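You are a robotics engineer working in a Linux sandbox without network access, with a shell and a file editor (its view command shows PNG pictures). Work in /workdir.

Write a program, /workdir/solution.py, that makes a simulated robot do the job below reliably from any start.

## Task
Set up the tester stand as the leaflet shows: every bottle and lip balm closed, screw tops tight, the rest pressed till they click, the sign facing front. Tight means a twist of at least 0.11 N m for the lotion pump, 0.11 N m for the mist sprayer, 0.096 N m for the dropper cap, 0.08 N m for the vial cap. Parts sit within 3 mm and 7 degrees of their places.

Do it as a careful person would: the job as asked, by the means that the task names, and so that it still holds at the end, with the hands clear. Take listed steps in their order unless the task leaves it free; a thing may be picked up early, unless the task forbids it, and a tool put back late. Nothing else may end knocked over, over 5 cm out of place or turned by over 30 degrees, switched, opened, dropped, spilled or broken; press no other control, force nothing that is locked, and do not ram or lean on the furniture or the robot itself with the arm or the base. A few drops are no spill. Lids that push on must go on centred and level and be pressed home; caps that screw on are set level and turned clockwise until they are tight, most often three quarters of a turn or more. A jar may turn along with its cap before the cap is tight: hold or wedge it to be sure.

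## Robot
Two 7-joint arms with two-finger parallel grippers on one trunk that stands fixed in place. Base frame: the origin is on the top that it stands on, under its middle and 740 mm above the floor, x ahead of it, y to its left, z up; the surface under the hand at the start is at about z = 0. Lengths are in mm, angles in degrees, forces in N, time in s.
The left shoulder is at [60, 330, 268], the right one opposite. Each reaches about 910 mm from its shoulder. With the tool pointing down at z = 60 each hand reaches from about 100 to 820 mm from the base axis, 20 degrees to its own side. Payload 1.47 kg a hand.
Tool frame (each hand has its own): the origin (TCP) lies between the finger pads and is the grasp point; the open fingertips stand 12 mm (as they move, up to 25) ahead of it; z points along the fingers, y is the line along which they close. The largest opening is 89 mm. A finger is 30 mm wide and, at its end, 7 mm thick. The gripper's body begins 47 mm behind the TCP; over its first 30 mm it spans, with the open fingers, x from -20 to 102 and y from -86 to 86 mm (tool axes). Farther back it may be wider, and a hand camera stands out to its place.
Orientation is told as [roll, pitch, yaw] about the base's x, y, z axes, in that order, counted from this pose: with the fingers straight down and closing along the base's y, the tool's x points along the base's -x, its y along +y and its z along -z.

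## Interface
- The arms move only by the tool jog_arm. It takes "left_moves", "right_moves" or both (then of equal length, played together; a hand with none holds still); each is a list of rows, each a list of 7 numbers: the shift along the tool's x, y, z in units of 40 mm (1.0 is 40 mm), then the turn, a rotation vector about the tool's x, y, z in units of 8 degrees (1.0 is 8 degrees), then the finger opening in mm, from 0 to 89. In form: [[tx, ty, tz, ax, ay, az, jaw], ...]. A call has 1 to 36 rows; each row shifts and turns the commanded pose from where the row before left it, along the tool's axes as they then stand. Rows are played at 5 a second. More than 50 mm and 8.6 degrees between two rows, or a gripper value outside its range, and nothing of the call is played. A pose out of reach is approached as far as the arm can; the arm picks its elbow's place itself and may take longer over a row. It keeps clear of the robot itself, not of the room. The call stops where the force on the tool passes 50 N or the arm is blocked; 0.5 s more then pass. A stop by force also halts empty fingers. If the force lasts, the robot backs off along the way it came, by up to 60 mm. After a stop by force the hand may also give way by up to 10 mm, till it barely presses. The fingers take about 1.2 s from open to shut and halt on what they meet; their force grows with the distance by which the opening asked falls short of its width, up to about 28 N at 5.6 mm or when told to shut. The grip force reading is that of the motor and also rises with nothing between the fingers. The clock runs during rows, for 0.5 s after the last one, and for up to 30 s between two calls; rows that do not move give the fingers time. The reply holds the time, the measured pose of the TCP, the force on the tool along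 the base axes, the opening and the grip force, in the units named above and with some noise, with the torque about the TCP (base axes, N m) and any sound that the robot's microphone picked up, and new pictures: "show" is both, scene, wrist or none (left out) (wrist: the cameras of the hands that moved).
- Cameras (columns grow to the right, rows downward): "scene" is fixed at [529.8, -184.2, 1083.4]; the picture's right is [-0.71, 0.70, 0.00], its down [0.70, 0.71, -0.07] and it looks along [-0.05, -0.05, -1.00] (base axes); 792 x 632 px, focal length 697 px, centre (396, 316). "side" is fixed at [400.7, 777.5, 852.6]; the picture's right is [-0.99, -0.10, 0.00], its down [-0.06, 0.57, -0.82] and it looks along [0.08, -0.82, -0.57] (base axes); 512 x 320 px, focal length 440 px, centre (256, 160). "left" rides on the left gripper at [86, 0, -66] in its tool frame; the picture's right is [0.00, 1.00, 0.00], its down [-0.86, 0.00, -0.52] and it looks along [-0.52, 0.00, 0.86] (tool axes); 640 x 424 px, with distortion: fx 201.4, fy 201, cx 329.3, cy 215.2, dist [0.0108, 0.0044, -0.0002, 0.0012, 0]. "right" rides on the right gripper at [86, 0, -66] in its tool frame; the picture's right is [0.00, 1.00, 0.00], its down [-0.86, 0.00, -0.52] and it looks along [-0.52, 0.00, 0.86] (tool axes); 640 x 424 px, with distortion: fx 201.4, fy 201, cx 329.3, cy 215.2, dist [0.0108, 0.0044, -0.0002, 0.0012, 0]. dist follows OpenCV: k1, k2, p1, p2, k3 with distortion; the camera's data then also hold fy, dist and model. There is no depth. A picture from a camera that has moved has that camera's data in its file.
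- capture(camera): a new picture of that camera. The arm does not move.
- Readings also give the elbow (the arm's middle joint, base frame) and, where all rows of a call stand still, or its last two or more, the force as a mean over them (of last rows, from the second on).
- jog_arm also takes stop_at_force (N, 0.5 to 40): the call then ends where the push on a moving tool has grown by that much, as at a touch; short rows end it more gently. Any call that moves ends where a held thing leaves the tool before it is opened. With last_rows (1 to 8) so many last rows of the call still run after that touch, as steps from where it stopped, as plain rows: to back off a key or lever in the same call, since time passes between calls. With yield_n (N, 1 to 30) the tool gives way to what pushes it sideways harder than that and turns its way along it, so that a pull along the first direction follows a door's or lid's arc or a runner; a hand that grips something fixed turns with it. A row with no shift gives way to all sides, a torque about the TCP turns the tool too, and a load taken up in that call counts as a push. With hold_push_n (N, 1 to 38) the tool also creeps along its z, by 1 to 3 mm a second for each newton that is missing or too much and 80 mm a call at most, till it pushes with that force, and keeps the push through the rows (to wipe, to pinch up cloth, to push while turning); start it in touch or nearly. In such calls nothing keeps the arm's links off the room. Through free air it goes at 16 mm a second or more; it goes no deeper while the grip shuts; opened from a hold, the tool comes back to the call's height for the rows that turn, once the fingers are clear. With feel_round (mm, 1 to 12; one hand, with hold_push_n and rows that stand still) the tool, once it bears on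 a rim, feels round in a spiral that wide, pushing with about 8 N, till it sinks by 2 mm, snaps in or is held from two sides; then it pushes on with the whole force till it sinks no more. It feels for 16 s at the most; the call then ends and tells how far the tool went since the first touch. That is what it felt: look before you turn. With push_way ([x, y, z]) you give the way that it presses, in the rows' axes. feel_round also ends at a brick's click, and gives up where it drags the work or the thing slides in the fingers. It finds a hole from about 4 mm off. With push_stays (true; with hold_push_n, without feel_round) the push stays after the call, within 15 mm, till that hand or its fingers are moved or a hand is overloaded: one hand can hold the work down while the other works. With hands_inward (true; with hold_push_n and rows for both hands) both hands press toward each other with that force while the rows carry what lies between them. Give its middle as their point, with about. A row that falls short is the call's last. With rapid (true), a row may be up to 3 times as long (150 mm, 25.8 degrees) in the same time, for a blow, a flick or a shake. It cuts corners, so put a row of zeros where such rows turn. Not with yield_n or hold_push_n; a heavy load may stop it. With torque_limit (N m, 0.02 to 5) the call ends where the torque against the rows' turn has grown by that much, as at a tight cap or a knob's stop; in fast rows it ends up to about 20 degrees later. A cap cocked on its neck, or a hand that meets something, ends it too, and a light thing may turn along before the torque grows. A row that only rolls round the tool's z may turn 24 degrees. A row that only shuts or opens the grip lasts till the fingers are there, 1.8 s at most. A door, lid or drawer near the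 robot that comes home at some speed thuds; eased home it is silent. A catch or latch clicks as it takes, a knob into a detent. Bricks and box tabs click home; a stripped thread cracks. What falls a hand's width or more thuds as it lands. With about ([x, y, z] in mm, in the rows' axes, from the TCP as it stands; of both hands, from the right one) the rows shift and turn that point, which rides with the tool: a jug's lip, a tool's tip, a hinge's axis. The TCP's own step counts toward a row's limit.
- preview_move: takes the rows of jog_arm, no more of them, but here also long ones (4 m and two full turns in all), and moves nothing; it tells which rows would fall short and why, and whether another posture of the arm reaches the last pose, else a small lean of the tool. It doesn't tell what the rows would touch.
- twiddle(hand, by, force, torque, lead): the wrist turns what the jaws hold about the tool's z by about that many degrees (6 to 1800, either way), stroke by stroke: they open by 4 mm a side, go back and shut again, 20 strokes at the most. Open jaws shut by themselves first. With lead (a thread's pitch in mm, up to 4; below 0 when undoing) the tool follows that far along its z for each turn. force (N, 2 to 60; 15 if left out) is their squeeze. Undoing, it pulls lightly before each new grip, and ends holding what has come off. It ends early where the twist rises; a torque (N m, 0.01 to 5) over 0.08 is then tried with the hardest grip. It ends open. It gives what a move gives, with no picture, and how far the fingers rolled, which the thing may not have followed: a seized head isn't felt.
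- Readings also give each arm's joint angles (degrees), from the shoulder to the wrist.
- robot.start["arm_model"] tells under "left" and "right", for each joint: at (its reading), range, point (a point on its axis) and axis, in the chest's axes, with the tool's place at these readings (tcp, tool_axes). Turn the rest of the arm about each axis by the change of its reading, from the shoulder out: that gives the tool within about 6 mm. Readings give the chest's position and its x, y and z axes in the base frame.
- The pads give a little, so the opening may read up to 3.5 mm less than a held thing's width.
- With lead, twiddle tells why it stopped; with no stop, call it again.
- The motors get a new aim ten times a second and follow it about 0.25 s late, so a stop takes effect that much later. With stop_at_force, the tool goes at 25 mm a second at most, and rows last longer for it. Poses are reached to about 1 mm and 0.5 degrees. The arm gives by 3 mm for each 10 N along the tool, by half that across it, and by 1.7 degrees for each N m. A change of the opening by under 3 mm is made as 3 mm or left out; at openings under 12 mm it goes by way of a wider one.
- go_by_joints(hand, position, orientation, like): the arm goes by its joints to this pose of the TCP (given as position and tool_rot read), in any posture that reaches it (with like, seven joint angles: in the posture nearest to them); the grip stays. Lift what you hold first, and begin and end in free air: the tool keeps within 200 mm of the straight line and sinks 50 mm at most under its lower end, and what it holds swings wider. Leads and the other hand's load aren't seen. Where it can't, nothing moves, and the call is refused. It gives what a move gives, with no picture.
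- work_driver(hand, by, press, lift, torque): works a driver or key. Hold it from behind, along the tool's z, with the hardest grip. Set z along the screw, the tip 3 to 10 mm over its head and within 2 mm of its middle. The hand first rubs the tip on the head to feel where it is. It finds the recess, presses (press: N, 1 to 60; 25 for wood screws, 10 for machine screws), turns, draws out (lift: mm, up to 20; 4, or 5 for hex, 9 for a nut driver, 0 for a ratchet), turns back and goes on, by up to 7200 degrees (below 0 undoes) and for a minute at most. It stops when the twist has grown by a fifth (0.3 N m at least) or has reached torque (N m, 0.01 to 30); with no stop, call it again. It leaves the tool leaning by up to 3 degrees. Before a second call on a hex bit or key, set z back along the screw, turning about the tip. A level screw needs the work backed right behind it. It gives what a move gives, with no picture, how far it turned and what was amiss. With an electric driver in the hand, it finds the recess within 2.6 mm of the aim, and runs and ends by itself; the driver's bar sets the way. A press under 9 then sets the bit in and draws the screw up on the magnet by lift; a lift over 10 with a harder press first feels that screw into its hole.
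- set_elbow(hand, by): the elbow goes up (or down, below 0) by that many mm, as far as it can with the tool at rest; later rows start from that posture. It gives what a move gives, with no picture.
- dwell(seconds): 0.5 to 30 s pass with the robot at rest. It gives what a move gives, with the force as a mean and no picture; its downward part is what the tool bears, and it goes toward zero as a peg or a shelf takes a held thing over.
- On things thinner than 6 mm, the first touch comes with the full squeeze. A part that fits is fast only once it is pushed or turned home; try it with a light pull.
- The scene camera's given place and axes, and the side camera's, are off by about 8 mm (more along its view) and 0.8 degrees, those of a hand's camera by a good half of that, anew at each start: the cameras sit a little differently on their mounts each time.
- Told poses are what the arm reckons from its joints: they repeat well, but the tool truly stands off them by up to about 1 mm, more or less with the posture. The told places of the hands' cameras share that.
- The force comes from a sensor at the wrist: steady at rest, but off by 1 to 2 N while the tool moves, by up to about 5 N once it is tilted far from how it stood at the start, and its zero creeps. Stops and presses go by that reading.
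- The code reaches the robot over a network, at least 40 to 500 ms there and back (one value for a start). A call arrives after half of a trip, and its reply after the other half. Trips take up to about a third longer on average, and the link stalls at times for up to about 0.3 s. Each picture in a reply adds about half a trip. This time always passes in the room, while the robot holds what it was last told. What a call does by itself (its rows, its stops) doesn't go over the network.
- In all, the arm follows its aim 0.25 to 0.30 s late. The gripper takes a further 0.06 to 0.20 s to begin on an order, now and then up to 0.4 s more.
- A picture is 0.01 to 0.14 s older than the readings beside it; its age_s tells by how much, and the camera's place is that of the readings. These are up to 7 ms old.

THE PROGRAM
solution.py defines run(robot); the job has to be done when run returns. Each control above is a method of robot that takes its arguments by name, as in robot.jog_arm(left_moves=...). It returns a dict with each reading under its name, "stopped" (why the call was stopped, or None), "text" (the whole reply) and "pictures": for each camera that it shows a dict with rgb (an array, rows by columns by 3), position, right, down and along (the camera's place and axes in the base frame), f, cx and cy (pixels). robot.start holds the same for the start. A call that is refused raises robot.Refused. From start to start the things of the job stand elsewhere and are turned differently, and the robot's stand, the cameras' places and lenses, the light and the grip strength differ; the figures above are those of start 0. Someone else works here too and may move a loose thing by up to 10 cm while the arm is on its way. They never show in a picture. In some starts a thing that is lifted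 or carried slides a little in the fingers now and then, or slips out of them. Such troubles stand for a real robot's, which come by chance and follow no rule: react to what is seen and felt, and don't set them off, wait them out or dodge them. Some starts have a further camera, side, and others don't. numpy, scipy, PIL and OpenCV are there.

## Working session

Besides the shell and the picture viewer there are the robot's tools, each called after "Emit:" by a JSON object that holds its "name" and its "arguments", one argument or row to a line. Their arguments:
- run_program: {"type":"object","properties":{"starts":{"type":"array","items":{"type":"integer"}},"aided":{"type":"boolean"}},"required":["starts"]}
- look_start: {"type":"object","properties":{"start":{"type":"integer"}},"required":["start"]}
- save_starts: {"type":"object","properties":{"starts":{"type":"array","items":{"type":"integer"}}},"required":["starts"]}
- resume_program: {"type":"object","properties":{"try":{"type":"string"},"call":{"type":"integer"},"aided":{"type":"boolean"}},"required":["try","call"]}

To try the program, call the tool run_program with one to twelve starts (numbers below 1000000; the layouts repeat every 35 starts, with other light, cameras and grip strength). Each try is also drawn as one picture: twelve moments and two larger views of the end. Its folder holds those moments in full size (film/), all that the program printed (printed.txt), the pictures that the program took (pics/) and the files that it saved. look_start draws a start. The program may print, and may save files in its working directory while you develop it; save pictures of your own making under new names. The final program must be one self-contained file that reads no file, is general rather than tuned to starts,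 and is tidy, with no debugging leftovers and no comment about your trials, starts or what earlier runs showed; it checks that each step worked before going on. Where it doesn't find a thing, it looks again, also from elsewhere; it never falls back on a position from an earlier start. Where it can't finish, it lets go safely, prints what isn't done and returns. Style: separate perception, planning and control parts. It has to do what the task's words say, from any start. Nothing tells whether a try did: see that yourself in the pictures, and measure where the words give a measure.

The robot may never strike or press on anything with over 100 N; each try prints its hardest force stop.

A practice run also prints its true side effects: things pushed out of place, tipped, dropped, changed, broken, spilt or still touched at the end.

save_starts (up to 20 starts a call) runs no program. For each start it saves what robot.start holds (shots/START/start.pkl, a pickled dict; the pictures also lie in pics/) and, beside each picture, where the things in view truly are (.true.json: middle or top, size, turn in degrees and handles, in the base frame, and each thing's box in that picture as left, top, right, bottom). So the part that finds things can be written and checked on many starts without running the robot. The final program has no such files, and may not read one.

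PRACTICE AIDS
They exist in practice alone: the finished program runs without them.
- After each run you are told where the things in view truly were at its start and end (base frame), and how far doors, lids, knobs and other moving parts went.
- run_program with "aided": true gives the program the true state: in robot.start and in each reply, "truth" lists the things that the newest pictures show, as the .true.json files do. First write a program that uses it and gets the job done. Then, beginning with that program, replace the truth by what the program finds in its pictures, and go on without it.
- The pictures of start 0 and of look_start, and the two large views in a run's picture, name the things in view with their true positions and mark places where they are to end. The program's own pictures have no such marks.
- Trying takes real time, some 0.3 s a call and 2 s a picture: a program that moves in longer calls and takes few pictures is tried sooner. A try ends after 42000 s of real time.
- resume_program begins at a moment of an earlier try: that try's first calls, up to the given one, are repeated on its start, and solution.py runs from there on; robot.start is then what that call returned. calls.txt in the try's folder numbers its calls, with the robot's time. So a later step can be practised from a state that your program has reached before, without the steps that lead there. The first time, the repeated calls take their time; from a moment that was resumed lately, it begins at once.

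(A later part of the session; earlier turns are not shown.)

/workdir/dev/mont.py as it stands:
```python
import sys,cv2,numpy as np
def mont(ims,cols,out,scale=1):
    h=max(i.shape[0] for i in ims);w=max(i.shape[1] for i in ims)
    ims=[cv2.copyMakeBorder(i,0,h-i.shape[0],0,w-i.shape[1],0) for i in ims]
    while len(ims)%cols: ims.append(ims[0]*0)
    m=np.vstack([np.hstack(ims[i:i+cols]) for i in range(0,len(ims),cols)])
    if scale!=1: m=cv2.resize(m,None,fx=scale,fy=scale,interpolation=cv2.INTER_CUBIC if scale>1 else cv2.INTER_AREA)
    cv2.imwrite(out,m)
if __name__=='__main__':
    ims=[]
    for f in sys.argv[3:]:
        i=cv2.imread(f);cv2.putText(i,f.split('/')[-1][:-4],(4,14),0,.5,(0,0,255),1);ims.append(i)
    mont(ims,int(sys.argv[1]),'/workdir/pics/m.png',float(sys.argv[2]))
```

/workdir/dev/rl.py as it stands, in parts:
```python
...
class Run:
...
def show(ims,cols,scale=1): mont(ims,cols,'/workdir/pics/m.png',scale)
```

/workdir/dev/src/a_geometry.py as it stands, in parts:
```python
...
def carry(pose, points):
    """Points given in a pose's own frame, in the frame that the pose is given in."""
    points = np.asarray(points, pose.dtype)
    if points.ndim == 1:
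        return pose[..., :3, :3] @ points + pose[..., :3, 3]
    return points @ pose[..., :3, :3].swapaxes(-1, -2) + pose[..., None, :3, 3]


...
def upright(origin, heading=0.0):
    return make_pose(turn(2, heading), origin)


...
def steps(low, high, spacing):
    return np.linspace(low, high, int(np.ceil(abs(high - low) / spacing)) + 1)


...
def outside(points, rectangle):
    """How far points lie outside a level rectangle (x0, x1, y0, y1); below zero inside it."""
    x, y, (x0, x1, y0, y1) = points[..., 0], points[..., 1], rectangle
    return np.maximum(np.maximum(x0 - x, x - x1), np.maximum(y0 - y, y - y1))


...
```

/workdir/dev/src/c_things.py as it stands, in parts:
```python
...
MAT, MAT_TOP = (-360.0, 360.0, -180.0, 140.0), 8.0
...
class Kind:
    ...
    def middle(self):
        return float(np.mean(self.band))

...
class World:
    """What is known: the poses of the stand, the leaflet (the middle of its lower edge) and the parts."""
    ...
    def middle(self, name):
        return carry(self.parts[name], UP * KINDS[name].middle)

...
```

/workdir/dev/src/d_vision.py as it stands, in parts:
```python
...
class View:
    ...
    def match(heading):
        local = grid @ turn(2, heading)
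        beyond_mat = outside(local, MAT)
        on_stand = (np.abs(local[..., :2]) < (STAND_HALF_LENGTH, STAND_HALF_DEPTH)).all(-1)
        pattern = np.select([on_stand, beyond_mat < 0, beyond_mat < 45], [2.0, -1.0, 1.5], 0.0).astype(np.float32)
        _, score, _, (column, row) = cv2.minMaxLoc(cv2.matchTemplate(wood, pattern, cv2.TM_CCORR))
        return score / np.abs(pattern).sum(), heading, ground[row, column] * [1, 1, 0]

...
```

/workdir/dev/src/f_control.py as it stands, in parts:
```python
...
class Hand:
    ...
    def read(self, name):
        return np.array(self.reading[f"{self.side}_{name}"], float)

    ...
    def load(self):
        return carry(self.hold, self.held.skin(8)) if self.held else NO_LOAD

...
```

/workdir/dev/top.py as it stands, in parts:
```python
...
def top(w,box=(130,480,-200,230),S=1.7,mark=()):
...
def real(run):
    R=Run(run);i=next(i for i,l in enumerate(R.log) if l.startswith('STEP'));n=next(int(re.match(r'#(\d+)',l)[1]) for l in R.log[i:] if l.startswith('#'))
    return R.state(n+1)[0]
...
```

```bash
cd /workdir/dev; cat rl.py top.py tr.sh ed.py; cat harness.py | head -80; for s in 5 7 11 3 6; do echo == $s; ./tr.sh 032_start$s "sign" 170; done
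```

```text
"""Development only: views of a full run, with the log."""
from harness import *
from i_job import *
from mont import mont
from ds import draw,arms
def toolof(r,h='right'): return make_pose(Rotation.from_euler("xyz",r[h+'_tool_rot'],degrees=True).as_matrix()@tool_axes(180.,0.),r[h+'_position'])
class Run:
    def __init__(s,run,keep=None):
        import glob
        s.dir=sorted(glob.glob(f'/workdir/runs/{run}*'))[0];s.lens={c:np.zeros(10) for c in('left','right','scene','side')};s.P={}
        fh=open(s.dir+'/pics.pkl','rb');files=sorted(glob.glob(s.dir+'/pics/*.png'),key=lambda x:int(x.split('/')[-1].split('_')[0]));by={};s.states={}
        for x in files: by.setdefault(x.split('_')[-1][:-4],[]).append(x)
        while True:
            try: e=pickle.load(fh)
            except EOFError: break
            if e[0]=='pic' and by.get(e[2]):
                _,n,c,p,r=e;p.update(n=n,name=c,reading=r,file=by[c].pop(0))
                if n: s.P[n]=p
            if e[0]=='state': s.states[e[1]]=e[2]
        s.log=open(s.dir+'/out.txt').read().split('\n');s.ns=sorted(s.P)
    def view(s,n):
        p=dict(s.P[n]);p['rgb']=cv2.imread(p['file'])[:,:,::-1].copy();r=p['reading'];sc=Screens();name=p['name']
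        for h,a in arms.items():
            sc+=arm_screens(a,np.array(r[h+'_joint angles']),h!=name)
            if h==name: sc+=hand_screens(toolof(r,h),r[h+'_grip_width'])
        v=View(p,s.lens[name],sc,toolof(r,name) if name in arms else None,r[name+'_grip_width'] if name in arms else 0);v.n=n;v.name=name;v.reading=r
        if name in arms: v.tool=toolof(r,name);v.width=r[name+'_grip_width']
        return v
    def before(s,word,count=1):
        """[(log line, picture numbers just before it)]"""
        out=[];pics=[]
        for l in s.log:
            m=re.match(r'#(\d+) pic',l)
            if m: pics.append(int(m.group(1)))
            elif l.startswith(word): out.append((l,pics[-count:]))
        return out
    def state(s,n):
        st=s.states[max(k for k in s.states if k<=n)];w=World(**pickle.loads(pickle.dumps(st['world'])))
        for h in arms: s.lens[h][:]=st['hands'][h]['lens']
        return w,st['hands']
def seen_outline(v,k,pose,sp=1.5):
    p,_=part_outline(k,pose,v.eye,sp);return carry(pose,p)
def show(ims,cols,scale=1): mont(ims,cols,'/workdir/pics/m.png',scale)
from rl import *
def top(w,box=(130,480,-200,230),S=1.7,mark=()):
    x0,x1,y0,y1=box;im=np.full((int((y1-y0)*S),int((x1-x0)*S),3),(150,190,220),np.uint8);inv=np.linalg.inv(w.stand)
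    P=lambda p:np.int32(np.c_[(np.atleast_2d(p)[:,0]-x0)*S,(y1-np.atleast_2d(p)[:,1])*S])
    R=lambda r:P(np.array([(r[0],r[2]),(r[1],r[2]),(r[1],r[3]),(r[0],r[3])]))
    cv2.fillPoly(im,[R(MAT)],(200,200,200));cv2.fillPoly(im,[R((-130,130,-75,75))],(90,130,180))
    for x,y,r,_,h in POSTS: cv2.circle(im,tuple(P(np.array([x,y]))[0]),int(r*S),(60,60,60),-1)
    cv2.circle(im,tuple(P(carry(inv,SHOULDER*[1,-1,0]))[0]),int(66*S),(255,255,255),-1)
    cv2.polylines(im,[P(carry(inv@w.leaflet,np.array([(-210,0,0),(210,0,0),(210,150,0),(-210,150,0.)])))],True,(0,0,0),1)
    for n,p in w.parts.items():
        for q in P(carry(inv@p,KINDS[n].skin(1.0))): cv2.circle(im,tuple(q),0,(0,0,255) if n in mark else (120,60,0),1)
        cv2.putText(im,n[:2]+n.split()[-1][:3],tuple(P(carry(inv,w.middle(n)))[0]+[10,0]),0,0.4,(0,0,0),1)
    return im
def real(run):
    R=Run(run);i=next(i for i,l in enumerate(R.log) if l.startswith('STEP'));n=next(int(re.match(r'#(\d+)',l)[1]) for l in R.log[i:] if l.startswith('#'))
    return R.state(n+1)[0]
if __name__=='__main__':
    for s in(0,1,2,3,4,5,8,13): pickle.dump(dict(vars(real(f'031_start{s}'))),open(f'worlds/{s}.pkl','wb'))
    ims=[]
    for s,name in((0,'lotion pump'),(0,'dropper cap'),(2,'slim cover'),(3,'roller insert'),(5,'dropper cap'),(1,'purple cap')):
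        R=Run(f'031_start{s}');n=R.before('LOCATE '+name)[1][1][-1];w,_=R.state(n+1);pickle.dump(dict(vars(w)),open(f'worlds/hard{s}_{name[:4]}.pkl','wb'));ims.append(top(w,(130,440,-200,230),1.6,mark=[name]))
        print(s,name,carry(np.linalg.inv(w.stand),w.middle(name)),angle_between(w.parts[name][:3,2],UP))
    show(ims,3)
#!/bin/bash
# tr.sh RUN PATTERN [WIDTH] : debug lines of the steps that match
awk -v p="$2" '/^#[0-9]+ /{split($1,a,"#");n=a[2];next} /^STEP/{on=($0~p)} on{print n": "$0}' /workdir/runs/$1/out.txt | cut -c1-${3:-150}
def sub(f,a,b,n=1):
    p=f'/workdir/dev/src/{f}.py';t=open(p).read();assert t.count(a)>=1,(f,a[:70]);open(p,'w').write(t.replace(a,b,n))
def cut(f,start,end,new):
    """replaces from the line that begins with start up to (not including) the one that begins with end"""
    p=f'/workdir/dev/src/{f}.py';t=open(p).read();i=t.index(start);j=t.index(end,i+1) if end else len(t);open(p,'w').write(t[:i]+new+t[j:])
"""Development only: logs every robot call and keeps the pictures."""
import sys,time,pickle,re,os,json,numpy as np
sys.path.insert(0,'/workdir/dev/src')
np.set_printoptions(precision=1,suppress=True,linewidth=220)
def f(v,n=1): return '['+','.join(f'{x:.{n}f}' for x in v)+']'
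class Logged:
    def __init__(s,robot,quiet=True):
        s._r=robot;s.job=None;s.start=robot.start;s.Refused=robot.Refused;s.n=0;s.t0=time.time();s.last=robot.start
        s.out=open('out.txt','w',buffering=1);s.pk=open('pics.pkl','wb');s.real=sys.stdout
        if quiet: sys.stdout=s.out
        pickle.dump(('start',{k:v for k,v in robot.start.items() if k!='pictures'}),s.pk)
        for c,p in robot.start.get('pictures',{}).items(): s.keep(c,p)
    def keep(s,c,p):
        pickle.dump(('pic',s.n,c,{k:v for k,v in p.items() if k!='rgb'},{k:v for k,v in s.last.items() if k.startswith(('left_','right_','truth'))}),s.pk);s.pk.flush()
    def __getattr__(s,name):
        fn=getattr(s._r,name)
        def call(**kw):
            s.n+=1
            try: r=fn(**kw)
            except s._r.Refused as e:
                print(f'#{s.n} {name} REFUSED',e,str(kw)[:400],file=s.out);raise
            if 'left_position' in r: s.last=r
            if 'truth' in r: s.last=dict(s.last,truth=r['truth'])
            for c,p in (r.get('pictures') or {}).items(): s.keep(c,p)
            if s.job and name in('capture','go_by_joints'):
                j=s.job;w=j.rig.world
                pickle.dump(('state',s.n,dict(world=w and dict(vars(w)),hands={h.side:dict(lens=h.lens,held=h.held and h.held.name,hold=h.hold,jaw=h.jaw,rise_to=h.rise_to) for h in j.rig.hands})),s.pk)
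            if name=='capture': print(f'#{s.n} pic {kw["camera"]}',file=s.out);return r
            if name=='preview_move': return r
            hs=[kw['hand']] if 'hand' in kw else [h for h in('left','right') if h+'_moves' in kw] or ['right']
            o={k:v for k,v in kw.items() if k not in('hand','left_moves','right_moves','position','orientation','like')}
            for h in hs:
                ex=[l for l in r['text'].split('\n') if l.strip() and not l.startswith(('t:','left_','right_','chest')) and 'joints allow a turn' not in l and not l.startswith(('hardest press','stops so far'))]
                ex=' | '.join(ex);ex=ex.replace('the force on the tool changed by as much as was asked','touch');ex=re.sub(r"; the commanded pose[^|]*","",ex);ex=re.sub(r"stopped in row (\d+) \(\w+ hand\):",r"STOP\1",ex)
                rows=kw.get(h+'_moves');dq=f" dq{np.abs(np.array(kw['like'])-r[h+'_joint angles']).max():.0f} q{f(r[h+'_joint angles'],0)}" if 'like' in kw else ''
                print(f"#{s.n} {r['t']:.0f}s {h[0].upper()} {'jog%d'%len(rows) if rows else name[:7]}{dq} {o or ''} p{f(r[h+'_position'])} r{f(r[h+'_tool_rot'],0)} F{f(r[h+'_contact_force'])} M{f(r[h+'_moment'],3)} w{r[h+'_grip_width']} g{r[h+'_grip_force']:.0f} {ex}",file=s.out)
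            return r
        return call
def load(run):
    """pictures of a run: list of dicts with rgb, n, name, reading"""
    import cv2,glob
    d=sorted(glob.glob(f'/workdir/runs/{run}*'))[0] if not run.startswith('/') else run
    out=[];fh=open(d+'/pics.pkl','rb');files=sorted(glob.glob(d+'/pics/*.png'),key=lambda x:int(x.split('/')[-1].split('_')[0]))
    by={}
    for x in files: by.setdefault(x.split('_')[-1][:-4],[]).append(x)
    while True:
        try: e=pickle.load(fh)
        except EOFError: break
        if e[0]=='pic':
            _,n,c,p,r=e;p.update(n=n,name=c,reading=r,file=by[c].pop(0));p['rgb']=cv2.imread(p['file'])[:,:,::-1].copy();out.append(p)
    return out

def restore(job,G):
    """with dev/resume.txt = 'RUN CALL' and a start time > 0: takes up that run's state"""
    if not os.path.exists('/workdir/dev/resume.txt') or job.rig.robot.start['t']<1: return
    import glob
    run,call=open('/workdir/dev/resume.txt').read().split();fh=open(sorted(glob.glob(f'/workdir/runs/{run}*'))[0]+'/pics.pkl','rb');st=None
    while True:
        try: e=pickle.load(fh)
        except EOFError: break
        if e[0]=='state' and e[1]<=int(call): st=e[2]
    job.rig.world=G['World'](**st['world']);job.scout.survey=lambda:None;job.rig.parked.add('left')
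    for h in job.rig.hands:
        d=st['hands'][h.side];h.lens[:]=d['lens'];h.held=G['KINDS'].get(d['held']);h.hold=d['hold'];h.jaw=d['jaw'];h.rise_to=d['rise_to']
== 5
1054: STEP sign
1062: LOCATE sign set() [ -0.2 120.  105.6] [ 0.6 -0.6 -0. ] h55 t0
1062: PLAN sign 2.5 right span4 [  0.1   0.8 110. ] (-180, 0, 22, 1.9) (-180, 0, 22, 0.6)
1065: SIGHT sign 1.00 1.00 n67 d0.43 [ 0.4 -0.3 -0. ]
1067: SIGHT sign 0.97 0.96 n112 d0.35 [-0.3  0.4  0.1]
1072: HOLD 0.96 n69 d0.47 [0.3 0.2 0. ] 0.2
1074: HOLD 1.00 n71 d0.52 [-0.1 -0.2 -0.3] 0.1
1078: HOLD 0.96 n136 d0.48 [-0.2  0.2  0. ] 0.1
1078: WAYUP False
1078: STAND 0.86 [ 0.6  0.1 -0.4]
1081: INSERT sign gap 0.7 foot 34.0 [0.4 0.5]
1084: SEATED sign 0.45 n65 d1.28 [-0.1 -0.6 -0. ] [-0.4 61.  34. ]
1085: The stand is set up.
1085: CPU 200 WALL 3532 calls 1085
== 7
1031: STEP sign
1038: LOCATE sign set() [ -0.5 119.8 105.5] [ 0.5  0.4 -0.3] h22 t0
1038: PLAN sign 2.4 right span4 [ -0.3   0.6 110.1] (-180, 0, 22, 2.0) (-180, 0, 22, 0.5)
1041: SIGHT sign 1.00 1.00 n68 d0.45 [-0.1 -0.   0. ]
1043: SIGHT sign 0.91 0.95 n123 d0.35 [-0.3  0.3 -0.1]
1048: HOLD 0.91 n69 d0.69 [-0.   0.1 -0. ] 0.9
1050: HOLD 1.00 n67 d0.49 [0.1 0.  0. ] 0.2
1054: HOLD 0.91 n140 d0.48 [ 0.   0.  -0.1] 0.2
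1054: WAYUP False
1054: STAND 0.82 [ 0.4  0.5 -0.1]
1057: INSERT sign gap -0.0 foot 32.9 [ 1.2 -0.1]
1060: SEATED sign 0.41 n66 d1.49 [ 0.3  0.4 -0. ] [ 0. 60. 34.]
1061: The stand is set up.
1061: CPU 264 WALL 3472 calls 1061
== 11
968: STEP sign
975: LOCATE sign set() [  0.  120.2 105.4] [ 0.4 -0.4  0.1] h64 t0
975: PLAN sign 2.4 right span4 [  0.2   0.5 110.1] (-180, 0, 22, 2.0) (-180, 0, 22, 0.5)
978: SIGHT sign 1.00 1.00 n60 d0.49 [0.4 0.2 0. ]
980: SIGHT sign 0.98 0.96 n107 d0.35 [-0.  -0.1  0.1]
985: HOLD 1.00 n52 d0.58 [0.4 0.1 0. ] 0.3
987: HOLD 0.91 n55 d0.92 [-0.1  0.1 -0.1] 0.1
991: HOLD 1.00 n94 d0.92 [-0.1 -0.5 -0. ] 0.1
991: WAYUP False
991: STAND 0.85 [ 0.9  0.2 -0.1]
994: INSERT sign gap 0.0 foot 33.8 [ 0.4 -0.4]
997: SEATED sign 0.41 n63 d0.52 [0.1 0.  0. ] [-0.1 60.4 34. ]
998: The stand is set up.
998: CPU 165 WALL 3127 calls 998
== 3
969: STEP sign
976: LOCATE sign set() [  0.3 120.1 105.3] [ 1.6  2.  -0.8] h37 t0
976: PLAN sign 2.5 right span4 [ -0.1   0.7 110. ] (-180, 0, 22, 2.0) (-180, 0, 22, 0.5)
979: SIGHT sign 0.98 0.98 n62 d0.50 [-0.3 -0.5  0. ]
981: SIGHT sign 0.94 0.95 n112 d0.35 [-0.   0.   0.1]
986: HOLD 0.96 n52 d0.59 [-0.   0.   0.1] 0.2
988: HOLD 0.96 n51 d0.94 [0.2 0.2 0.2] 0.0
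992: HOLD 0.93 n102 d0.89 [ 0.  -0.2  0.4] 0.1
992: WAYUP False
992: STAND 0.83 [-0.   0.2 -0.3]
995: INSERT sign gap -1.0 foot 32.1 [-0.   0.1]
998: SEATED sign 0.98 n62 d0.41 [-0.2 -0.1  0. ] [ 0.1 60.7 34. ]
999: The stand is set up.
999: CPU 194 WALL 3084 calls 999
== 6
1078: STEP sign
1085: LOCATE sign set() [ -0.1 120.1 105.5] [ 0.7 -0.6 -0.6] h38 t0
1085: PLAN sign 2.5 right span4 [ -0.1   0.6 110.1] (-180, 0, 22, 1.9) (-180, 0, 22, 0.6)
1088: SIGHT sign 1.00 1.00 n66 d0.49 [0.2 0.2 0. ]
1090: SIGHT sign 0.94 0.94 n109 d0.35 [-0.4  0.3  0.1]
1095: HOLD 1.00 n68 d0.49 [-0.1 -0.5  0. ] 0.2
1097: HOLD 1.00 n64 d0.52 [-0.2  0.4 -0.3] 0.1
1101: HOLD 0.80 n128 d0.53 [-0.1  0.   0.2] 0.2
1101: WAYUP False
1101: STAND 0.87 [ 0.1  0.3 -0.3]
1104: INSERT sign gap 0.2 foot 33.2 [-0.2  0.7]
1107: SEATED sign 0.89 n66 d0.60 [ 0.  -0.7  0. ] [-0.6 61.  34. ]
1108: The stand is set up.
1108: CPU 152 WALL 3721 calls 1108
```

```bash
cd /workdir/dev; for s in 5 7 11 3 6; do echo == $s; grep -B5 -A4 "^INSERT sign" ../runs/032_start$s/out.txt | grep -v "^STAND\|^WAYUP\|^HOLD\|pic" | cut -c1-190; done; ls ../runs/032_start5; grep -i sign ../runs/032_start5/*.txt | grep -v out.txt | head -5 | cut -c1-400
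```

```text
== 5
#1079 1826s R jog2  p[475.3,-374.5,165.7] r[-0,-0,135] F[0.8,-0.1,-1.8] M[0.010,0.150,0.010] w3.9 g25 
#1080 1827s R jog2 {'stop_at_force': 6.0} p[474.7,-375.6,157.8] r[-0,-1,135] F[0.5,-0.4,-1.7] M[0.070,0.110,0.010] w3.9 g26 
#1081 1830s R jog18 {'stop_at_force': 6.0} p[475.3,-374.7,143.6] r[0,-0,135] F[0.1,-0.2,-0.3] M[0.040,0.090,0.000] w3.9 g26 STOP15 touch
INSERT sign gap 0.7 foot 34.0 [0.4 0.5]
#1082 1832s R jog1  p[475.3,-374.7,143.6] r[0,-0,135] F[0.4,-0.5,-0.8] M[0.080,0.090,0.010] w21.8 g0 
#1083 1834s R jog5  p[474.6,-375.5,276.8] r[0,-0,135] F[0.5,-0.4,-1.6] M[0.070,0.110,0.000] w21.8 g0 
SEATED sign 0.45 n65 d1.28 [-0.1 -0.6 -0. ] [-0.4 61.  34. ]
== 7
#1055 1666s R jog2  p[473.5,-374.6,166.1] r[1,0,135] F[-0.3,0.5,0.2] M[-0.080,-0.050,0.020] w3.8 g25 
#1056 1666s R jog2 {'stop_at_force': 6.0} p[472.9,-373.8,158.0] r[1,0,135] F[0.0,0.6,0.3] M[-0.060,-0.040,0.040] w3.8 g26 
#1057 1671s R jog19 {'stop_at_force': 6.0} p[474.8,-374.3,142.9] r[1,0,135] F[0.6,0.8,0.1] M[-0.090,-0.150,0.090] w3.8 g26 STOP18 touch
INSERT sign gap -0.0 foot 32.9 [ 1.2 -0.1]
#1058 1672s R jog1  p[473.9,-374.6,142.8] r[1,1,135] F[0.0,0.4,0.1] M[-0.070,-0.010,0.020] w22.1 g0 
#1059 1674s R jog5  p[474.0,-375.5,276.1] r[1,1,135] F[-0.3,0.3,0.3] M[-0.050,-0.060,0.020] w22.1 g0 
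SEATED sign 0.41 n66 d1.49 [ 0.3  0.4 -0. ] [ 0. 60. 34.]
== 11
#992 1594s R jog2  p[475.4,-373.0,166.7] r[-0,0,135] F[0.3,0.4,-0.4] M[-0.060,0.010,-0.040] w4.0 g26 
#993 1596s R jog2 {'stop_at_force': 6.0} p[475.4,-375.0,159.6] r[-0,0,135] F[0.3,0.5,-0.4] M[-0.060,0.030,-0.040] w4.0 g26 
#994 1600s R jog19 {'stop_at_force': 6.0} p[475.5,-374.9,144.2] r[-0,0,135] F[-0.4,0.6,0.2] M[-0.020,0.100,-0.030] w4.0 g25 STOP18 touch
INSERT sign gap 0.0 foot 33.8 [ 0.4 -0.4]
#995 1601s R jog1  p[475.1,-374.5,144.4] r[-0,0,135] F[0.3,0.3,0.0] M[-0.020,0.020,-0.040] w22.0 g0 
#996 1603s R jog5  p[474.2,-374.0,276.8] r[-1,1,135] F[0.4,0.4,-0.2] M[-0.040,0.050,-0.050] w22.0 g0 
SEATED sign 0.41 n63 d0.52 [0.1 0.  0. ] [-0.1 60.4 34. ]
== 3
#993 1504s R jog2  p[475.9,-374.3,167.5] r[-1,-0,135] F[-0.3,0.6,-1.3] M[-0.100,-0.060,-0.020] w4.0 g26 
#994 1506s R jog2 {'stop_at_force': 6.0} p[475.3,-373.7,158.9] r[-0,0,135] F[-0.2,0.6,-1.5] M[-0.080,-0.060,-0.010] w4.0 g25 
#995 1510s R jog18 {'stop_at_force': 6.0} p[475.4,-373.7,143.4] r[-0,0,134] F[-1.0,0.6,0.2] M[-0.070,0.100,0.050] w4.0 g26 STOP17 touch
INSERT sign gap -1.0 foot 32.1 [-0.   0.1]
#996 1511s R jog1  p[475.3,-373.7,143.4] r[-0,0,134] F[-0.2,0.8,-0.7] M[-0.120,-0.040,-0.010] w22.0 g0 
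#997 1512s R jog5  p[475.3,-373.7,277.1] r[-0,0,134] F[-0.3,0.6,-1.1] M[-0.080,-0.060,-0.010] w22.0 g0 
SEATED sign 0.98 n62 d0.41 [-0.2 -0.1  0. ] [ 0.1 60.7 34. ]
== 6
#1102 1884s R jog2  p[475.5,-375.1,166.7] r[0,0,135] F[0.2,-0.2,0.8] M[0.040,0.020,0.010] w3.9 g26 
#1103 1886s R jog3 {'stop_at_force': 6.0} p[474.7,-375.3,157.9] r[0,0,135] F[0.7,-0.2,1.2] M[0.070,-0.020,0.040] w3.9 g26 
#1104 1890s R jog18 {'stop_at_force': 6.0} p[474.7,-374.1,143.5] r[1,0,135] F[0.7,-0.2,1.5] M[0.170,0.030,-0.010] w3.9 g26 STOP16 touch
INSERT sign gap 0.2 foot 33.2 [-0.2  0.7]
#1105 1891s R jog1  p[474.7,-375.1,143.3] r[1,0,135] F[0.3,-0.5,1.4] M[0.070,0.030,0.000] w21.9 g0 
#1106 1894s R jog5  p[474.4,-374.3,275.5] r[1,0,135] F[0.2,-0.5,1.2] M[0.080,0.010,0.000] w21.9 g0 
SEATED sign 0.89 n66 d0.60 [ 0.  -0.7  0. ] [-0.6 61.  34. ]
calls.txt
film
film.png
out.txt
pics
pics.pkl
printed.txt
solution.py
```

```bash
cd /workdir/dev; cat > rolls.py <<'E'
import re,ast,sys,glob,numpy as np
for d in sorted(sum((glob.glob(f'/workdir/runs/{r}_start*') for r in sys.argv[1:]),[])):
    L=open(d+'/out.txt').read().split('\n');s=[l for l in L if l.startswith('SURVEY')]
    if not s: continue
    s=s[-1];P=ast.literal_eval(s[s.index("{'",s.index('} ') if not s.startswith('SURVEY set') else 0):]);seen=set();out=[]
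    for l in L:
        m=re.match(r'LOCATE (.*?) (set\(\)|\{.*?\}) \[(.*?)\]',l)
        if m and m[1] not in seen:
            seen.add(m[1]);p=np.array(m[3].split(),float);q=P.get(m[1])
            if q and np.linalg.norm(p[:2]-q[:2])>5: out.append(f"{m[1][:2]}{m[1].split()[-1][:3]}({q[0]:.0f},{q[1]:.0f} h{(q[3]-135+180)%360-180} t{q[4]})>({p[0]:.0f},{p[1]:.0f})")
    print(d[-11:],' '.join(out))
E
python rolls.py 031 032; ls ../shots | wc -l; ls ../shots/10 ../shots/10/pics
```

```text
/031_start0 lopum(280,-71 h-72 t90)>(286,-69)
/031_start1 roins(348,100 h17 t90)>(328,56)
031_start13 drcap(332,-105 h-90 t90)>(311,-106) roins(199,39 h117 t90)>(194,37)
/031_start2 lopum(283,46 h92 t91)>(276,46) drcap(313,-83 h141 t90)>(300,-99) slcov(207,-4 h46 t90)>(122,11)
/031_start3 drcap(222,-149 h-151 t90)>(212,-131) grcap(224,36 h-135 t0)>(205,-18)
/031_start4 drcap(170,-112 h168 t90)>(166,-130) roins(251,-10 h-36 t73)>(241,-4)
/031_start5 scvia(-386,-55 h7 t90)>(-400,-55) slcov(316,-114 h107 t90)>(311,-114)
/031_start8 
/032_start0 lopum(280,-71 h-72 t90)>(273,-73) drcap(166,75 h102 t90)>(147,72) vicap(324,-72 h119 t90)>(314,-130)
032_start10 lopum(223,-81 h52 t90)>(217,-77) drcap(188,134 h-8 t90)>(239,290)
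032_start11 lopum(239,126 h-101 t91)>(232,127) drcap(273,29 h52 t90)>(258,41) roins(188,-98 h119 t90)>(183,-100)
032_start12 drcap(211,81 h-101 t90)>(206,82)
/032_start3 drcap(222,-149 h-151 t90)>(231,-165) roins(298,98 h91 t90)>(293,100)
/032_start5 
/032_start6 pucap(268,-81 h-135 t0)>(205,-74)
/032_start7 sebot(-360,101 h-135 t0)>(-358,96) lopum(174,-15 h-66 t90)>(167,-18)
/032_start9 slcov(337,31 h-142 t90)>(332,-33)
35
../shots/10:
pics
start.pkl

../shots/10/pics:
000_left.json
000_left.png
000_left.true.json
000_right.json
000_right.png
000_right.true.json
000_scene.json
000_scene.png
000_scene.true.json
000_side.json
000_side.png
000_side.true.json
```

```bash
cd /workdir/dev; cat dryjob.py | head -40; python - <<'E'
import json
t=json.load(open('/workdir/shots/10/pics/000_scene.true.json'));print(json.dumps(t)[:900])
E
```

```text
"""Development only: python dryjob.py seed layouts... plans whole jobs on made-up headings."""
from harness import *
from i_job import *
from dry import Fake
import collections
NAMES={'header sign':'sign','wide clear cover':'wide cover','slim clear cover':'slim cover'}
def layout(i,seed):
    rng=np.random.default_rng(1000*seed+i);T=json.load(open(f'/workdir/shots/{i}/pics/000_scene.true.json'))['things']
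    for c in('left','right','side'):
        f=f'/workdir/shots/{i}/pics/000_{c}.true.json'
        if os.path.exists(f): T+=[t for t in json.load(open(f))['things'] if all(np.linalg.norm(np.array(t['centre'])-u['centre'])>8 for u in T)]
    st=upright([480.4,-296.9,0] if i in(1,14,25,31) else [515.5,-332,0],135);w=World(st,st@upright([30,231,0],-2.5));tubes=[f'{c} tube' for c in COLOURS];rng.shuffle(tubes)
    w.parts['sign']=st@upright([0,119.5,8]);inv=np.linalg.inv(st)
    def clear(n,pose,gap):
        sk=carry(pose,KINDS[n].skin(5));loc=carry(inv,sk)
        if (outside(loc,(-130,130,-75,75))<gap).any() or any((np.hypot(loc[:,0]-x,loc[:,1]-y)<r+gap).any() for x,y,r,*_ in POSTS): return False
        return all(nearest(sk[:,:2],carry(p,KINDS[m].skin(5))[:,:2])>gap for m,p in w.parts.items())
    later=[]
    for t in T:
        n=NAMES.get(t['name'],t['name']);n=tubes.pop() if n=='lip balm tube' and tubes else n
        if n not in KINDS or n=='sign': continue
        k=KINDS[n];c=np.array(t['centre'],float)
        if t['tilt']<10: w.parts[n]=upright([c[0],c[1],c[2]-k.height/2])
        elif t['tilt']>170: w.parts[n]=along(c+UP*k.height/2,-UP)
        else: later.append((n,c,t['tilt']))
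    for n,c,tilt in later:
        for j in range(60):
            a=direction(rng.uniform(0,360),90-tilt);pose=along(c-a*KINDS[n].height/2,a)
            if clear(n,pose,8-j/6): break
        w.parts[n]=pose
    for n in KINDS:
        while n not in w.parts:
            k=KINDS[n];u=np.array([rng.uniform(164,400) if k.on else rng.uniform(-340,100),rng.uniform(-160,175 if k.on else 100),0]);p=carry(st,u);p[2]=w.ground(p)
            a=direction(rng.uniform(0,360));pose=upright(p) if k.stands and n not in('vial cap','slim cover') else along(p+UP*k.width/2-a*k.middle,a)
            if abs(outside(u,MAT))>12 and clear(n,pose,10): w.parts[n]=pose
    return w
class DrySkills(Skills):
    def sight(s,*a): pass
    def measure_seated(s,*a): return True
    def measure_hold(s,*a): pass
{"time_s": 0.0, "things": [{"name": "lotion bottle", "centre": [591.0, -527.0, 53.0], "size": [40.0, 40.0, 90.0], "yaw": 135.0, "tilt": 0, "foot_top_z": [8.0, 98.0], "box": [160, 372, 200, 404]}, {"name": "mist bottle", "centre": [640.0, -576.0, 48.0], "size": [34.0, 34.0, 80.0], "yaw": 135.0, "tilt": 0, "foot_top_z": [8.0, 88.0], "box": [127, 410, 164, 436]}, {"name": "serum bottle", "centre": [683.0, -618.0, 40.0], "size": [28.0, 28.0, 64.0], "yaw": 135.0, "tilt": 0, "foot_top_z": [8.0, 72.0], "box": [100, 443, 133, 463]}, {"name": "scent vial", "centre": [659.0, -661.0, 40.0], "size": [21.0, 21.0, 64.0], "yaw": 64.0, "tilt": 0, "foot_top_z": [8.0, 72.0], "box": [72, 429, 103, 445]}, {"name": "lip balm tube", "centre": [692.0, -377.0, 38.0], "size": [17.0, 17.0, 60.0], "yaw": -51.0, "tilt": 0, "foot_top_z": [8.0, 68.0], "box": [273, 449, 290, 462]}, {"name": "lip balm tube", "centre": 
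```

```bash
cd /workdir/dev; python - <<'E'
from top import *
ims=[]
for s in(0,10):
    w=real(f'032_start{s}');ims.append(top(w,(60,440,-200,340),1.4,mark=['dropper cap']))
    w=World(**pickle.load(open(f'worlds/hard{s}_b.pkl','rb')));ims.append(top(w,(60,440,-200,340),1.4,mark=['dropper cap']))
show(ims,4,0.85)
E
```

```text
(no output)
```

View /workdir/pics/m.png

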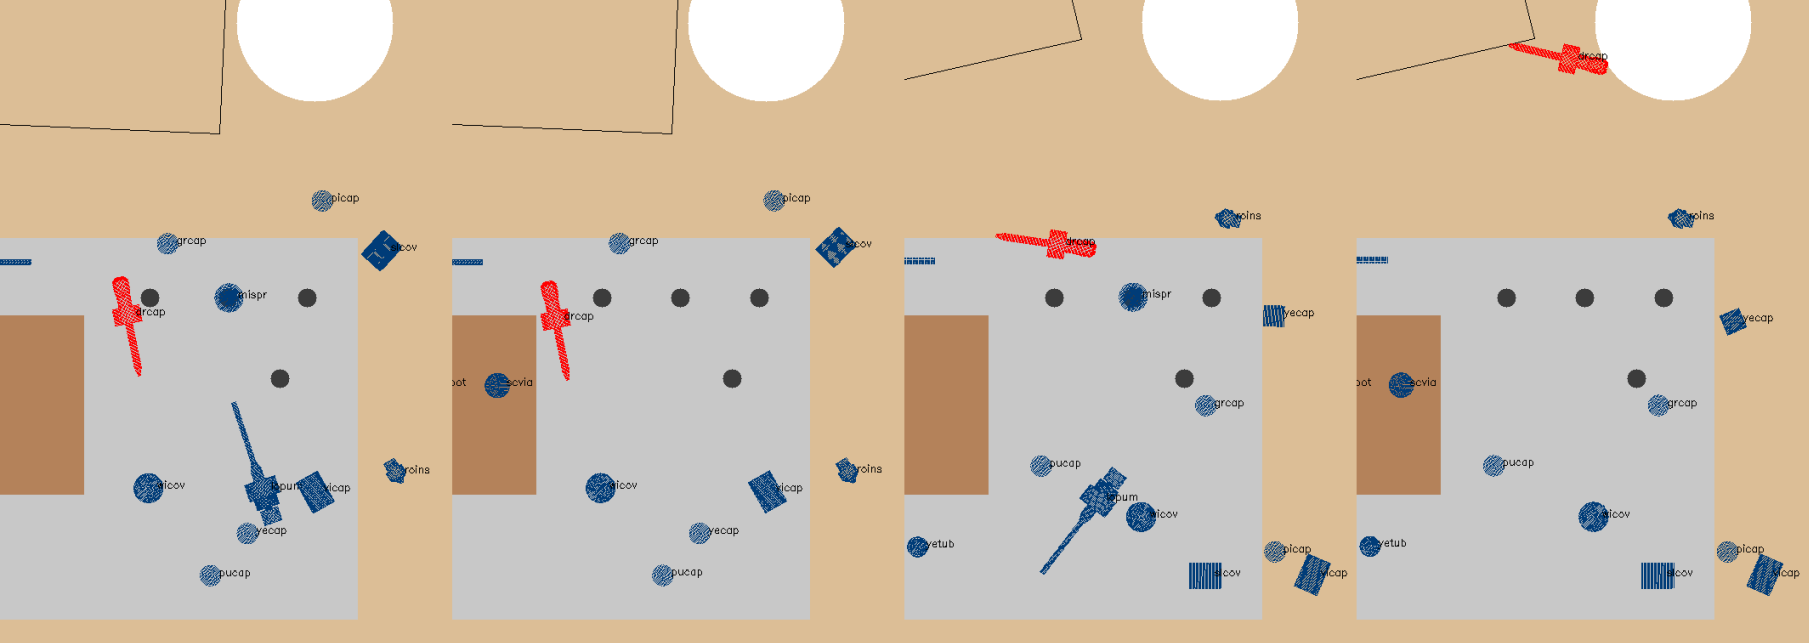

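```bash
cd /workdir/dev; python - <<'E'
from harness import *
from i_job import *
for i in range(35):
    T=[]
    for c in('scene','left','right','side'):
        f=f'/workdir/shots/{i}/pics/000_{c}.true.json'
        if os.path.exists(f): T+=[t for t in json.load(open(f))['things'] if all(np.linalg.norm(np.array(t['centre'])-u['centre'])>8 for u in T)]
    st=upright([480.4,-296.9,0] if i in(1,14,25,31) else [515.5,-332,0],135);inv=np.linalg.inv(st);o=[]
    for t in T:
        p=carry(inv,np.array(t['centre'],float));d=outside(p,MAT)
        if 10<t['tilt']<170 and d>-25: o.append(f"{t['name'][:12]}({p[0]:.0f},{p[1]:.0f},z{p[2]:.0f} d{d:.0f})")
    print(i,' '.join(o))
E
```

```text
0 slim clear c(379,130,z11 d19) roller inser(391,-56,z8 d31)
1 lip balm tub(-272,169,z8 d29) slim clear c(383,-121,z11 d23) dropper cap(362,159,z12 d19) roller inser(347,99,z15 d-13) vial cap(428,17,z11 d68)
2 serum bottle(-406,71,z14 d46) roller inser(377,118,z8 d17) vial cap(396,-142,z11 d36)
3 lotion pump(361,155,z14 d15) slim clear c(348,-95,z19 d-12) vial cap(208,168,z11 d28)
4 lotion pump(270,159,z22 d19) vial cap(333,121,z19 d-19)
5 scent vial(-395,-56,z10 d35) lotion pump(353,-58,z13 d-7) dropper cap(180,129,z20 d-11) roller inser(351,78,z15 d-9)
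6 lip balm tub(-148,176,z8 d36) lip balm tub(-66,170,z8 d30) lotion pump(415,-29,z13 d55) dropper cap(382,-4,z11 d22) roller inser(407,75,z8 d47) vial cap(234,171,z11 d31)
7 dropper cap(283,160,z12 d20) roller inser(190,170,z8 d30)
8 lotion pump(182,165,z14 d25) slim clear c(336,-136,z19 d-24) dropper cap(295,171,z12 d31) roller inser(404,120,z8 d44)
9 slim clear c(336,31,z19 d-24) dropper cap(377,-115,z12 d17)
10 dropper cap(179,135,z20 d-5) roller inser(331,155,z8 d15) vial cap(402,-144,z11 d42)
11 lotion pump(242,149,z22 d9) slim clear c(302,125,z19 d-15)
12 lip balm tub(-391,114,z8 d31) lotion pump(400,131,z14 d40) roller inser(200,149,z9 d9)
13 lotion pump(363,147,z14 d7) slim clear c(396,-14,z11 d36)
14 dropper cap(376,153,z12 d16)
15 slim clear c(314,220,z11 d80) dropper cap(388,-43,z12 d28) roller inser(382,155,z8 d22) vial cap(397,107,z11 d37)
16 slim clear c(374,-14,z14 d14) dropper cap(209,144,z12 d4)
17 lotion pump(359,-140,z22 d-1) slim clear c(377,48,z11 d17) roller inser(350,-90,z16 d-10) vial cap(225,167,z11 d27)
18 serum bottle(-400,105,z14 d40) lip balm tub(-270,171,z8 d31) dropper cap(364,101,z20 d4) roller inser(175,159,z8 d19) vial cap(396,-39,z11 d36)
19 serum bottle(-406,92,z14 d46) lip balm tub(-357,171,z8 d31) lotion pump(410,82,z13 d50) slim clear c(242,173,z11 d33) dropper cap(372,-100,z12 d12)
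20 serum bottle(-413,73,z14 d53) lotion pump(395,197,z14 d57) wide clear c(283,163,z12 d23) dropper cap(232,164,z12 d24) roller inser(369,9,z8 d9) vial cap(339,-99,z19 d-21)
21 lip balm tub(-309,172,z9 d32) slim clear c(403,68,z11 d43) roller inser(389,2,z8 d29) vial cap(372,-80,z15 d12)
22 lip balm tub(-391,102,z8 d31) slim clear c(356,103,z19 d-4) roller inser(402,-36,z8 d42)
23 lip balm tub(-126,169,z8 d29) lotion pump(166,174,z12 d34) slim clear c(301,164,z11 d24) vial cap(408,-138,z11 d48)
24 lotion pump(391,80,z14 d31) slim clear c(203,164,z11 d24) roller inser(384,-36,z8 d24) vial cap(408,21,z11 d48)
25 serum bottle(-398,97,z14 d38) lip balm tub(-392,-72,z8 d32) roller inser(205,157,z8 d17)
26 scent vial(-169,183,z10 d43) lip balm tub(-391,-16,z8 d31) slim clear c(349,196,z11 d56) dropper cap(337,-124,z20 d-23) roller inser(235,162,z8 d22) vial cap(350,42,z19 d-10)
27 serum bottle(-414,116,z14 d54) roller inser(394,62,z8 d34)
28 slim clear c(375,81,z11 d15) dropper cap(345,143,z20 d3) roller inser(355,15,z16 d-5)
29 lotion pump(198,162,z13 d22) wide clear c(374,69,z12 d14) slim clear c(413,-53,z11 d53) vial cap(371,-106,z15 d11)
30 serum bottle(-409,82,z14 d49) lotion pump(360,135,z14 d-0) dropper cap(390,-78,z11 d30)
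31 dropper cap(371,64,z12 d11) roller inser(256,121,z16 d-19) vial cap(197,156,z11 d16)
32 scent vial(-295,171,z10 d31) lotion pump(376,10,z14 d16) slim clear c(174,153,z11 d13) dropper cap(410,124,z12 d50) roller inser(413,-82,z8 d53) vial cap(412,200,z11 d60)
33 lotion pump(342,-101,z22 d-18) slim clear c(390,29,z11 d30)
34 lotion pump(244,187,z13 d47) slim clear c(352,22,z18 d-8) dropper cap(295,182,z11 d42) roller inser(403,37,z7 d43)
```

```bash
cd /workdir/dev; cat > track.py <<'E'
from rl import *
import sys
def track(run,names):
    R=Run(run);last={};steps=[];n=0
    for l in R.log:
        m=re.match(r'#(\d+)',l)
        if m: n=int(m[1])
        if l.startswith('STEP'): steps.append((n,l[5:]))
    for k in sorted(R.states):
        w=R.states[k]['world']
        if not w: continue
        w=World(**w)
        for name in names:
            if name in w.parts and name not in w.seated:
                p=carry(np.linalg.inv(w.stand),w.middle(name))[:2];ms=name in w.missing
                if name not in last or np.linalg.norm(p-last[name][0])>3 or ms!=last[name][1]:
                    print(run,k,[s for i,s in steps if i<=k][-1:],name,p,'missing' if ms else '');last[name]=p,ms
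if __name__=='__main__':
    for r in sys.argv[2:]: track(r,sys.argv[1].split(','))
E
python track.py "dropper cap" 032_start0 032_start10 032_start3 032_start11 031_start13 031_start2; ls ../runs/032_start10/film
```

```text
032_start0 20 [] dropper cap [166.3  75.3] 
032_start0 341 ['mist sprayer'] dropper cap [166.8  75.2] missing
032_start0 415 ['dropper cap'] dropper cap [146.8  71.4] 
032_start10 20 [] dropper cap [188.2 134. ] 
032_start10 187 ['lotion pump'] dropper cap [189.  134.9] missing
032_start10 322 ['dropper cap'] dropper cap [261.2 289.5] 
032_start10 333 ['dropper cap'] dropper cap [239.4 289.9] 
032_start10 1206 ['sign'] dropper cap [243.  293.5] 
032_start3 21 [] dropper cap [ 221.8 -149.1] 
032_start3 304 ['dropper cap'] dropper cap [ 231.  -165.3] 
032_start11 19 [] dropper cap [273.   29.3] 
032_start11 162 ['lotion pump'] dropper cap [257.4  41.6] 
032_start11 352 ['dropper cap'] dropper cap [318.5 -79.1] 
031_start13 18 [] dropper cap [ 331.5 -104.5] 
031_start13 143 ['scent vial'] dropper cap [ 311.5 -104.5] 
031_start2 18 [] dropper cap [313.1 -83.1] 
031_start2 193 ['lotion pump'] dropper cap [302.1 -97.3] 
00_0s.png
01_78s.png
02_119s.png
03_187s.png
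04_290s.png
05_459s.png
06_639s.png
07_874s.png
08_1083s.png
09_1331s.png
10_1562s.png
11_1844s.png
```

```bash
cd /workdir/dev; cat src/b_robot.py | sed -n 1,125p | grep -n -A22 "^def fingertip\|^def hand_points" | head -70; grep -n "^def " src/a_geometry.py | cut -c1-110; cat dryreal.py; sed -n 40,80p dryjob.py
```

```text
14:def fingertip(opening):
15-    """How far the fingertips stand ahead of the TCP."""
16-    return np.sqrt(55.0 ** 2 - (opening / 2 - 9) ** 2) - 30
17-
18-
19-@lru_cache(maxsize=None)
20:def hand_points(opening):
21-    """Points on the fingers, and on the rest of the hand, in the tool frame."""
22-    tip, inner = fingertip(opening), opening / 2
23-    root, knuckle_y, knuckle_z = tip - PAD_LENGTH, 53 + 0.42 * opening, tip - 68 - 0.15 * opening
24-    edge, flat = PAD_HALF_WIDTH, PAD_HALF_WIDTH - PAD_CORNER
25-    finger = np.vstack([box(-edge, edge, inner, inner + 7, root, tip - PAD_CORNER, 7),
26-                        sheet(-flat, flat, inner, inner + 7, tip, 4),
27-                        box(-8, 8, inner + 7, inner + 13, root, tip - 8, 7)])
28-    link = np.vstack([block((-14, 14, inner + 1, inner + 14, root), (-14, 14, 30, knuckle_y - 9, knuckle_z + 9), 10),
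29-                      block((-8, 8, 45, knuckle_y, knuckle_z), (-8, 8, 45, 53, knuckle_z - 25), 10)])
30-    body = np.vstack([block((-21, 21, -50, 50, -47), (-38, 38, -53, 53, -135), 14),
31-                      box(-58, -30, -18, 18, -128, -79, 12),
32-                      block((93, 97, -21, 21, -61), (75, 117, -21, 21, -92), 10),
33-                      box(75, 80, -21, 21, -80, -72, 10),
34-                      block((80, 90, -10, 10, -90), (36, 46, -10, 10, -120), 14),
35-                      lathe([(-200, 46), (-135, 46)], 20)])
36-    return np.vstack([finger, finger * [1, -1, 1]]), np.vstack([link, link * [1, -1, 1], body])
37-
38-
39-class Arm:
40-    """Kinematics of one arm. Joint angles may come in batches."""
41-
42-    LOW = np.array([-175.0, -116, -175, -3, -175, -95, -175])
26:def unit(v):
31:def turn(axis, degrees):
43:def make_pose(axes, origin):
50:def shifted(pose, shift):
54:def carry(pose, points):
62:def azimuth(v):
66:def angle_between(a, b):
70:def wrap(degrees):
74:def direction(heading, elevation=0.0):
79:def upright(origin, heading=0.0):
83:def along(origin, axis):
88:def tool_axes(heading, tilt):
93:def roll_pitch_yaw(axes):
100:def between(start, end, count):
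108:def apart(a, b):
114:def steps(low, high, spacing):
118:def block(near, far, spacing):
128:def box(x0, x1, y0, y1, z0, z1, spacing):
132:def sheet(x0, x1, y0, y1, z, spacing):
137:def ring(radius, z, count):
141:def lathe(profile, spacing):
150:def beyond(values, low, high):
155:def outside(points, rectangle):
161:def nearest(a, b):
167:def gap_to_segment(points, a, b):
from dryjob import *
import io,contextlib
for i in sys.argv[1:]:
    w=World(**pickle.load(open(f'worlds/{i}.pkl','rb')));t=time.process_time();buf=io.StringIO()
    with contextlib.redirect_stdout(buf): job=dryjob(w)
    L=buf.getvalue().split('\n')
    print(i,f'{time.process_time()-t:.0f}s',[n for n in KINDS if n not in w.closed],[l[:60] for l in L if l.startswith(('Trouble','!!!','A view','Putting'))],[' '.join(l.split()[1:6]) for l in L if l.startswith('PLAN') and float(re.match(r'PLAN \D+ ([\d.]+)',l)[1])>16],flush=True)
    def measure_hold(s,*a): pass
    def in_hand(s,*a): pass
    def check_grip(s,*a): pass
    def check_way_up(s,*a): pass
    def measure_stand(s,*a): pass
    def insert(s,hand,stroke,low): hand.move(low)
    def lay_down(s,hand,stroke,pose):
        n=hand.held.name;Skills.lay_down(s,hand,stroke,pose);s.world.parts[n]=pose
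    def screw(s,hand,name):
        st,arc=plan_turning(hand.arm,s.rig.room(hand,handled=name),KINDS[name],s.world.parts[name],hand.joints);s.come_over(hand,name,st);hand.rise();s.mark_closed(name);print('ARC',name,arc,round(st.cost,1))
    def press(s,hand,name):
        st=plan_pressing(hand.arm,s.rig.room(hand,[name]),KINDS[name],s.world.parts[name],hand.joints);s.come_over(hand,name,st);hand.rise();s.mark_closed(name)
FELT=next(i+1 for i,l in enumerate(open('/workdir/dev/src/h_skills.py')) if 'KINDS[felt].width' in l)
def dryjob(w,only=None):
    robot=Fake({'left':np.array([51.1,-4.4,4.1,99.1,.4,85.3,-124.9]),'right':np.array([-72.5,-22.3,44.2,121.2,15.8,75.7,145.5])})
    Hand.grips=lambda s,k:(s.robot.w.__setitem__(s.side,k),s.reading.__setitem__(s.side+'_grip_width',k),s.held or not any(k==KINDS[c].width for c in COVERS) or sys._getframe(1).f_lineno!=FELT)[2]
    job=Job(robot);job.rig.world=w;job.skills=DrySkills(job.rig,job.scout);job.rig.view=lambda c:None;job.scout.find=lambda *a:None;job.TRIES=2
    job.rig.park(job.rig.left)
    for n in KINDS:
        if only and n not in only and n not in w.closed:
            if list(KINDS).index(n)<max(map(list(KINDS).index,only)): w.parts[n]=w.home(n);w.seated.add(n);w.closed.add(n)
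            continue
        job.do_step(n)
    return job
if __name__=='__main__':
    import io,contextlib
    for i in sys.argv[2:]:
        w=layout(int(i),int(sys.argv[1]));t=time.process_time();buf=io.StringIO();p0=dict(w.parts)
        with contextlib.redirect_stdout(buf): job=dryjob(w)
        L=buf.getvalue().split('\n');open(f'/tmp/dry{i}.txt','w').write(buf.getvalue())
        plans=collections.Counter(re.match(r'PLAN (\D+) ',l).group(1) for l in L if l.startswith('PLAN'))
        dear=[re.match(r'PLAN (\D+ [\d.]+)',l).group(1) for l in L if l.startswith('PLAN') and float(re.match(r'PLAN \D+ ([\d.]+)',l).group(1))>20]
        print(i,f'{time.process_time()-t:.0f}s','undone',[n for n in KINDS if n not in w.closed],'staged',[n for n,c in plans.items() if c>1],'dear',dear,dict(collections.Counter(l[:70 if l[0]!="!" else 3] for l in L if l.startswith(('Trouble','!!!','A view','Putting')))),[l for l in L if l.startswith('ARC') and ' 180 ' not in l],flush=True)
```

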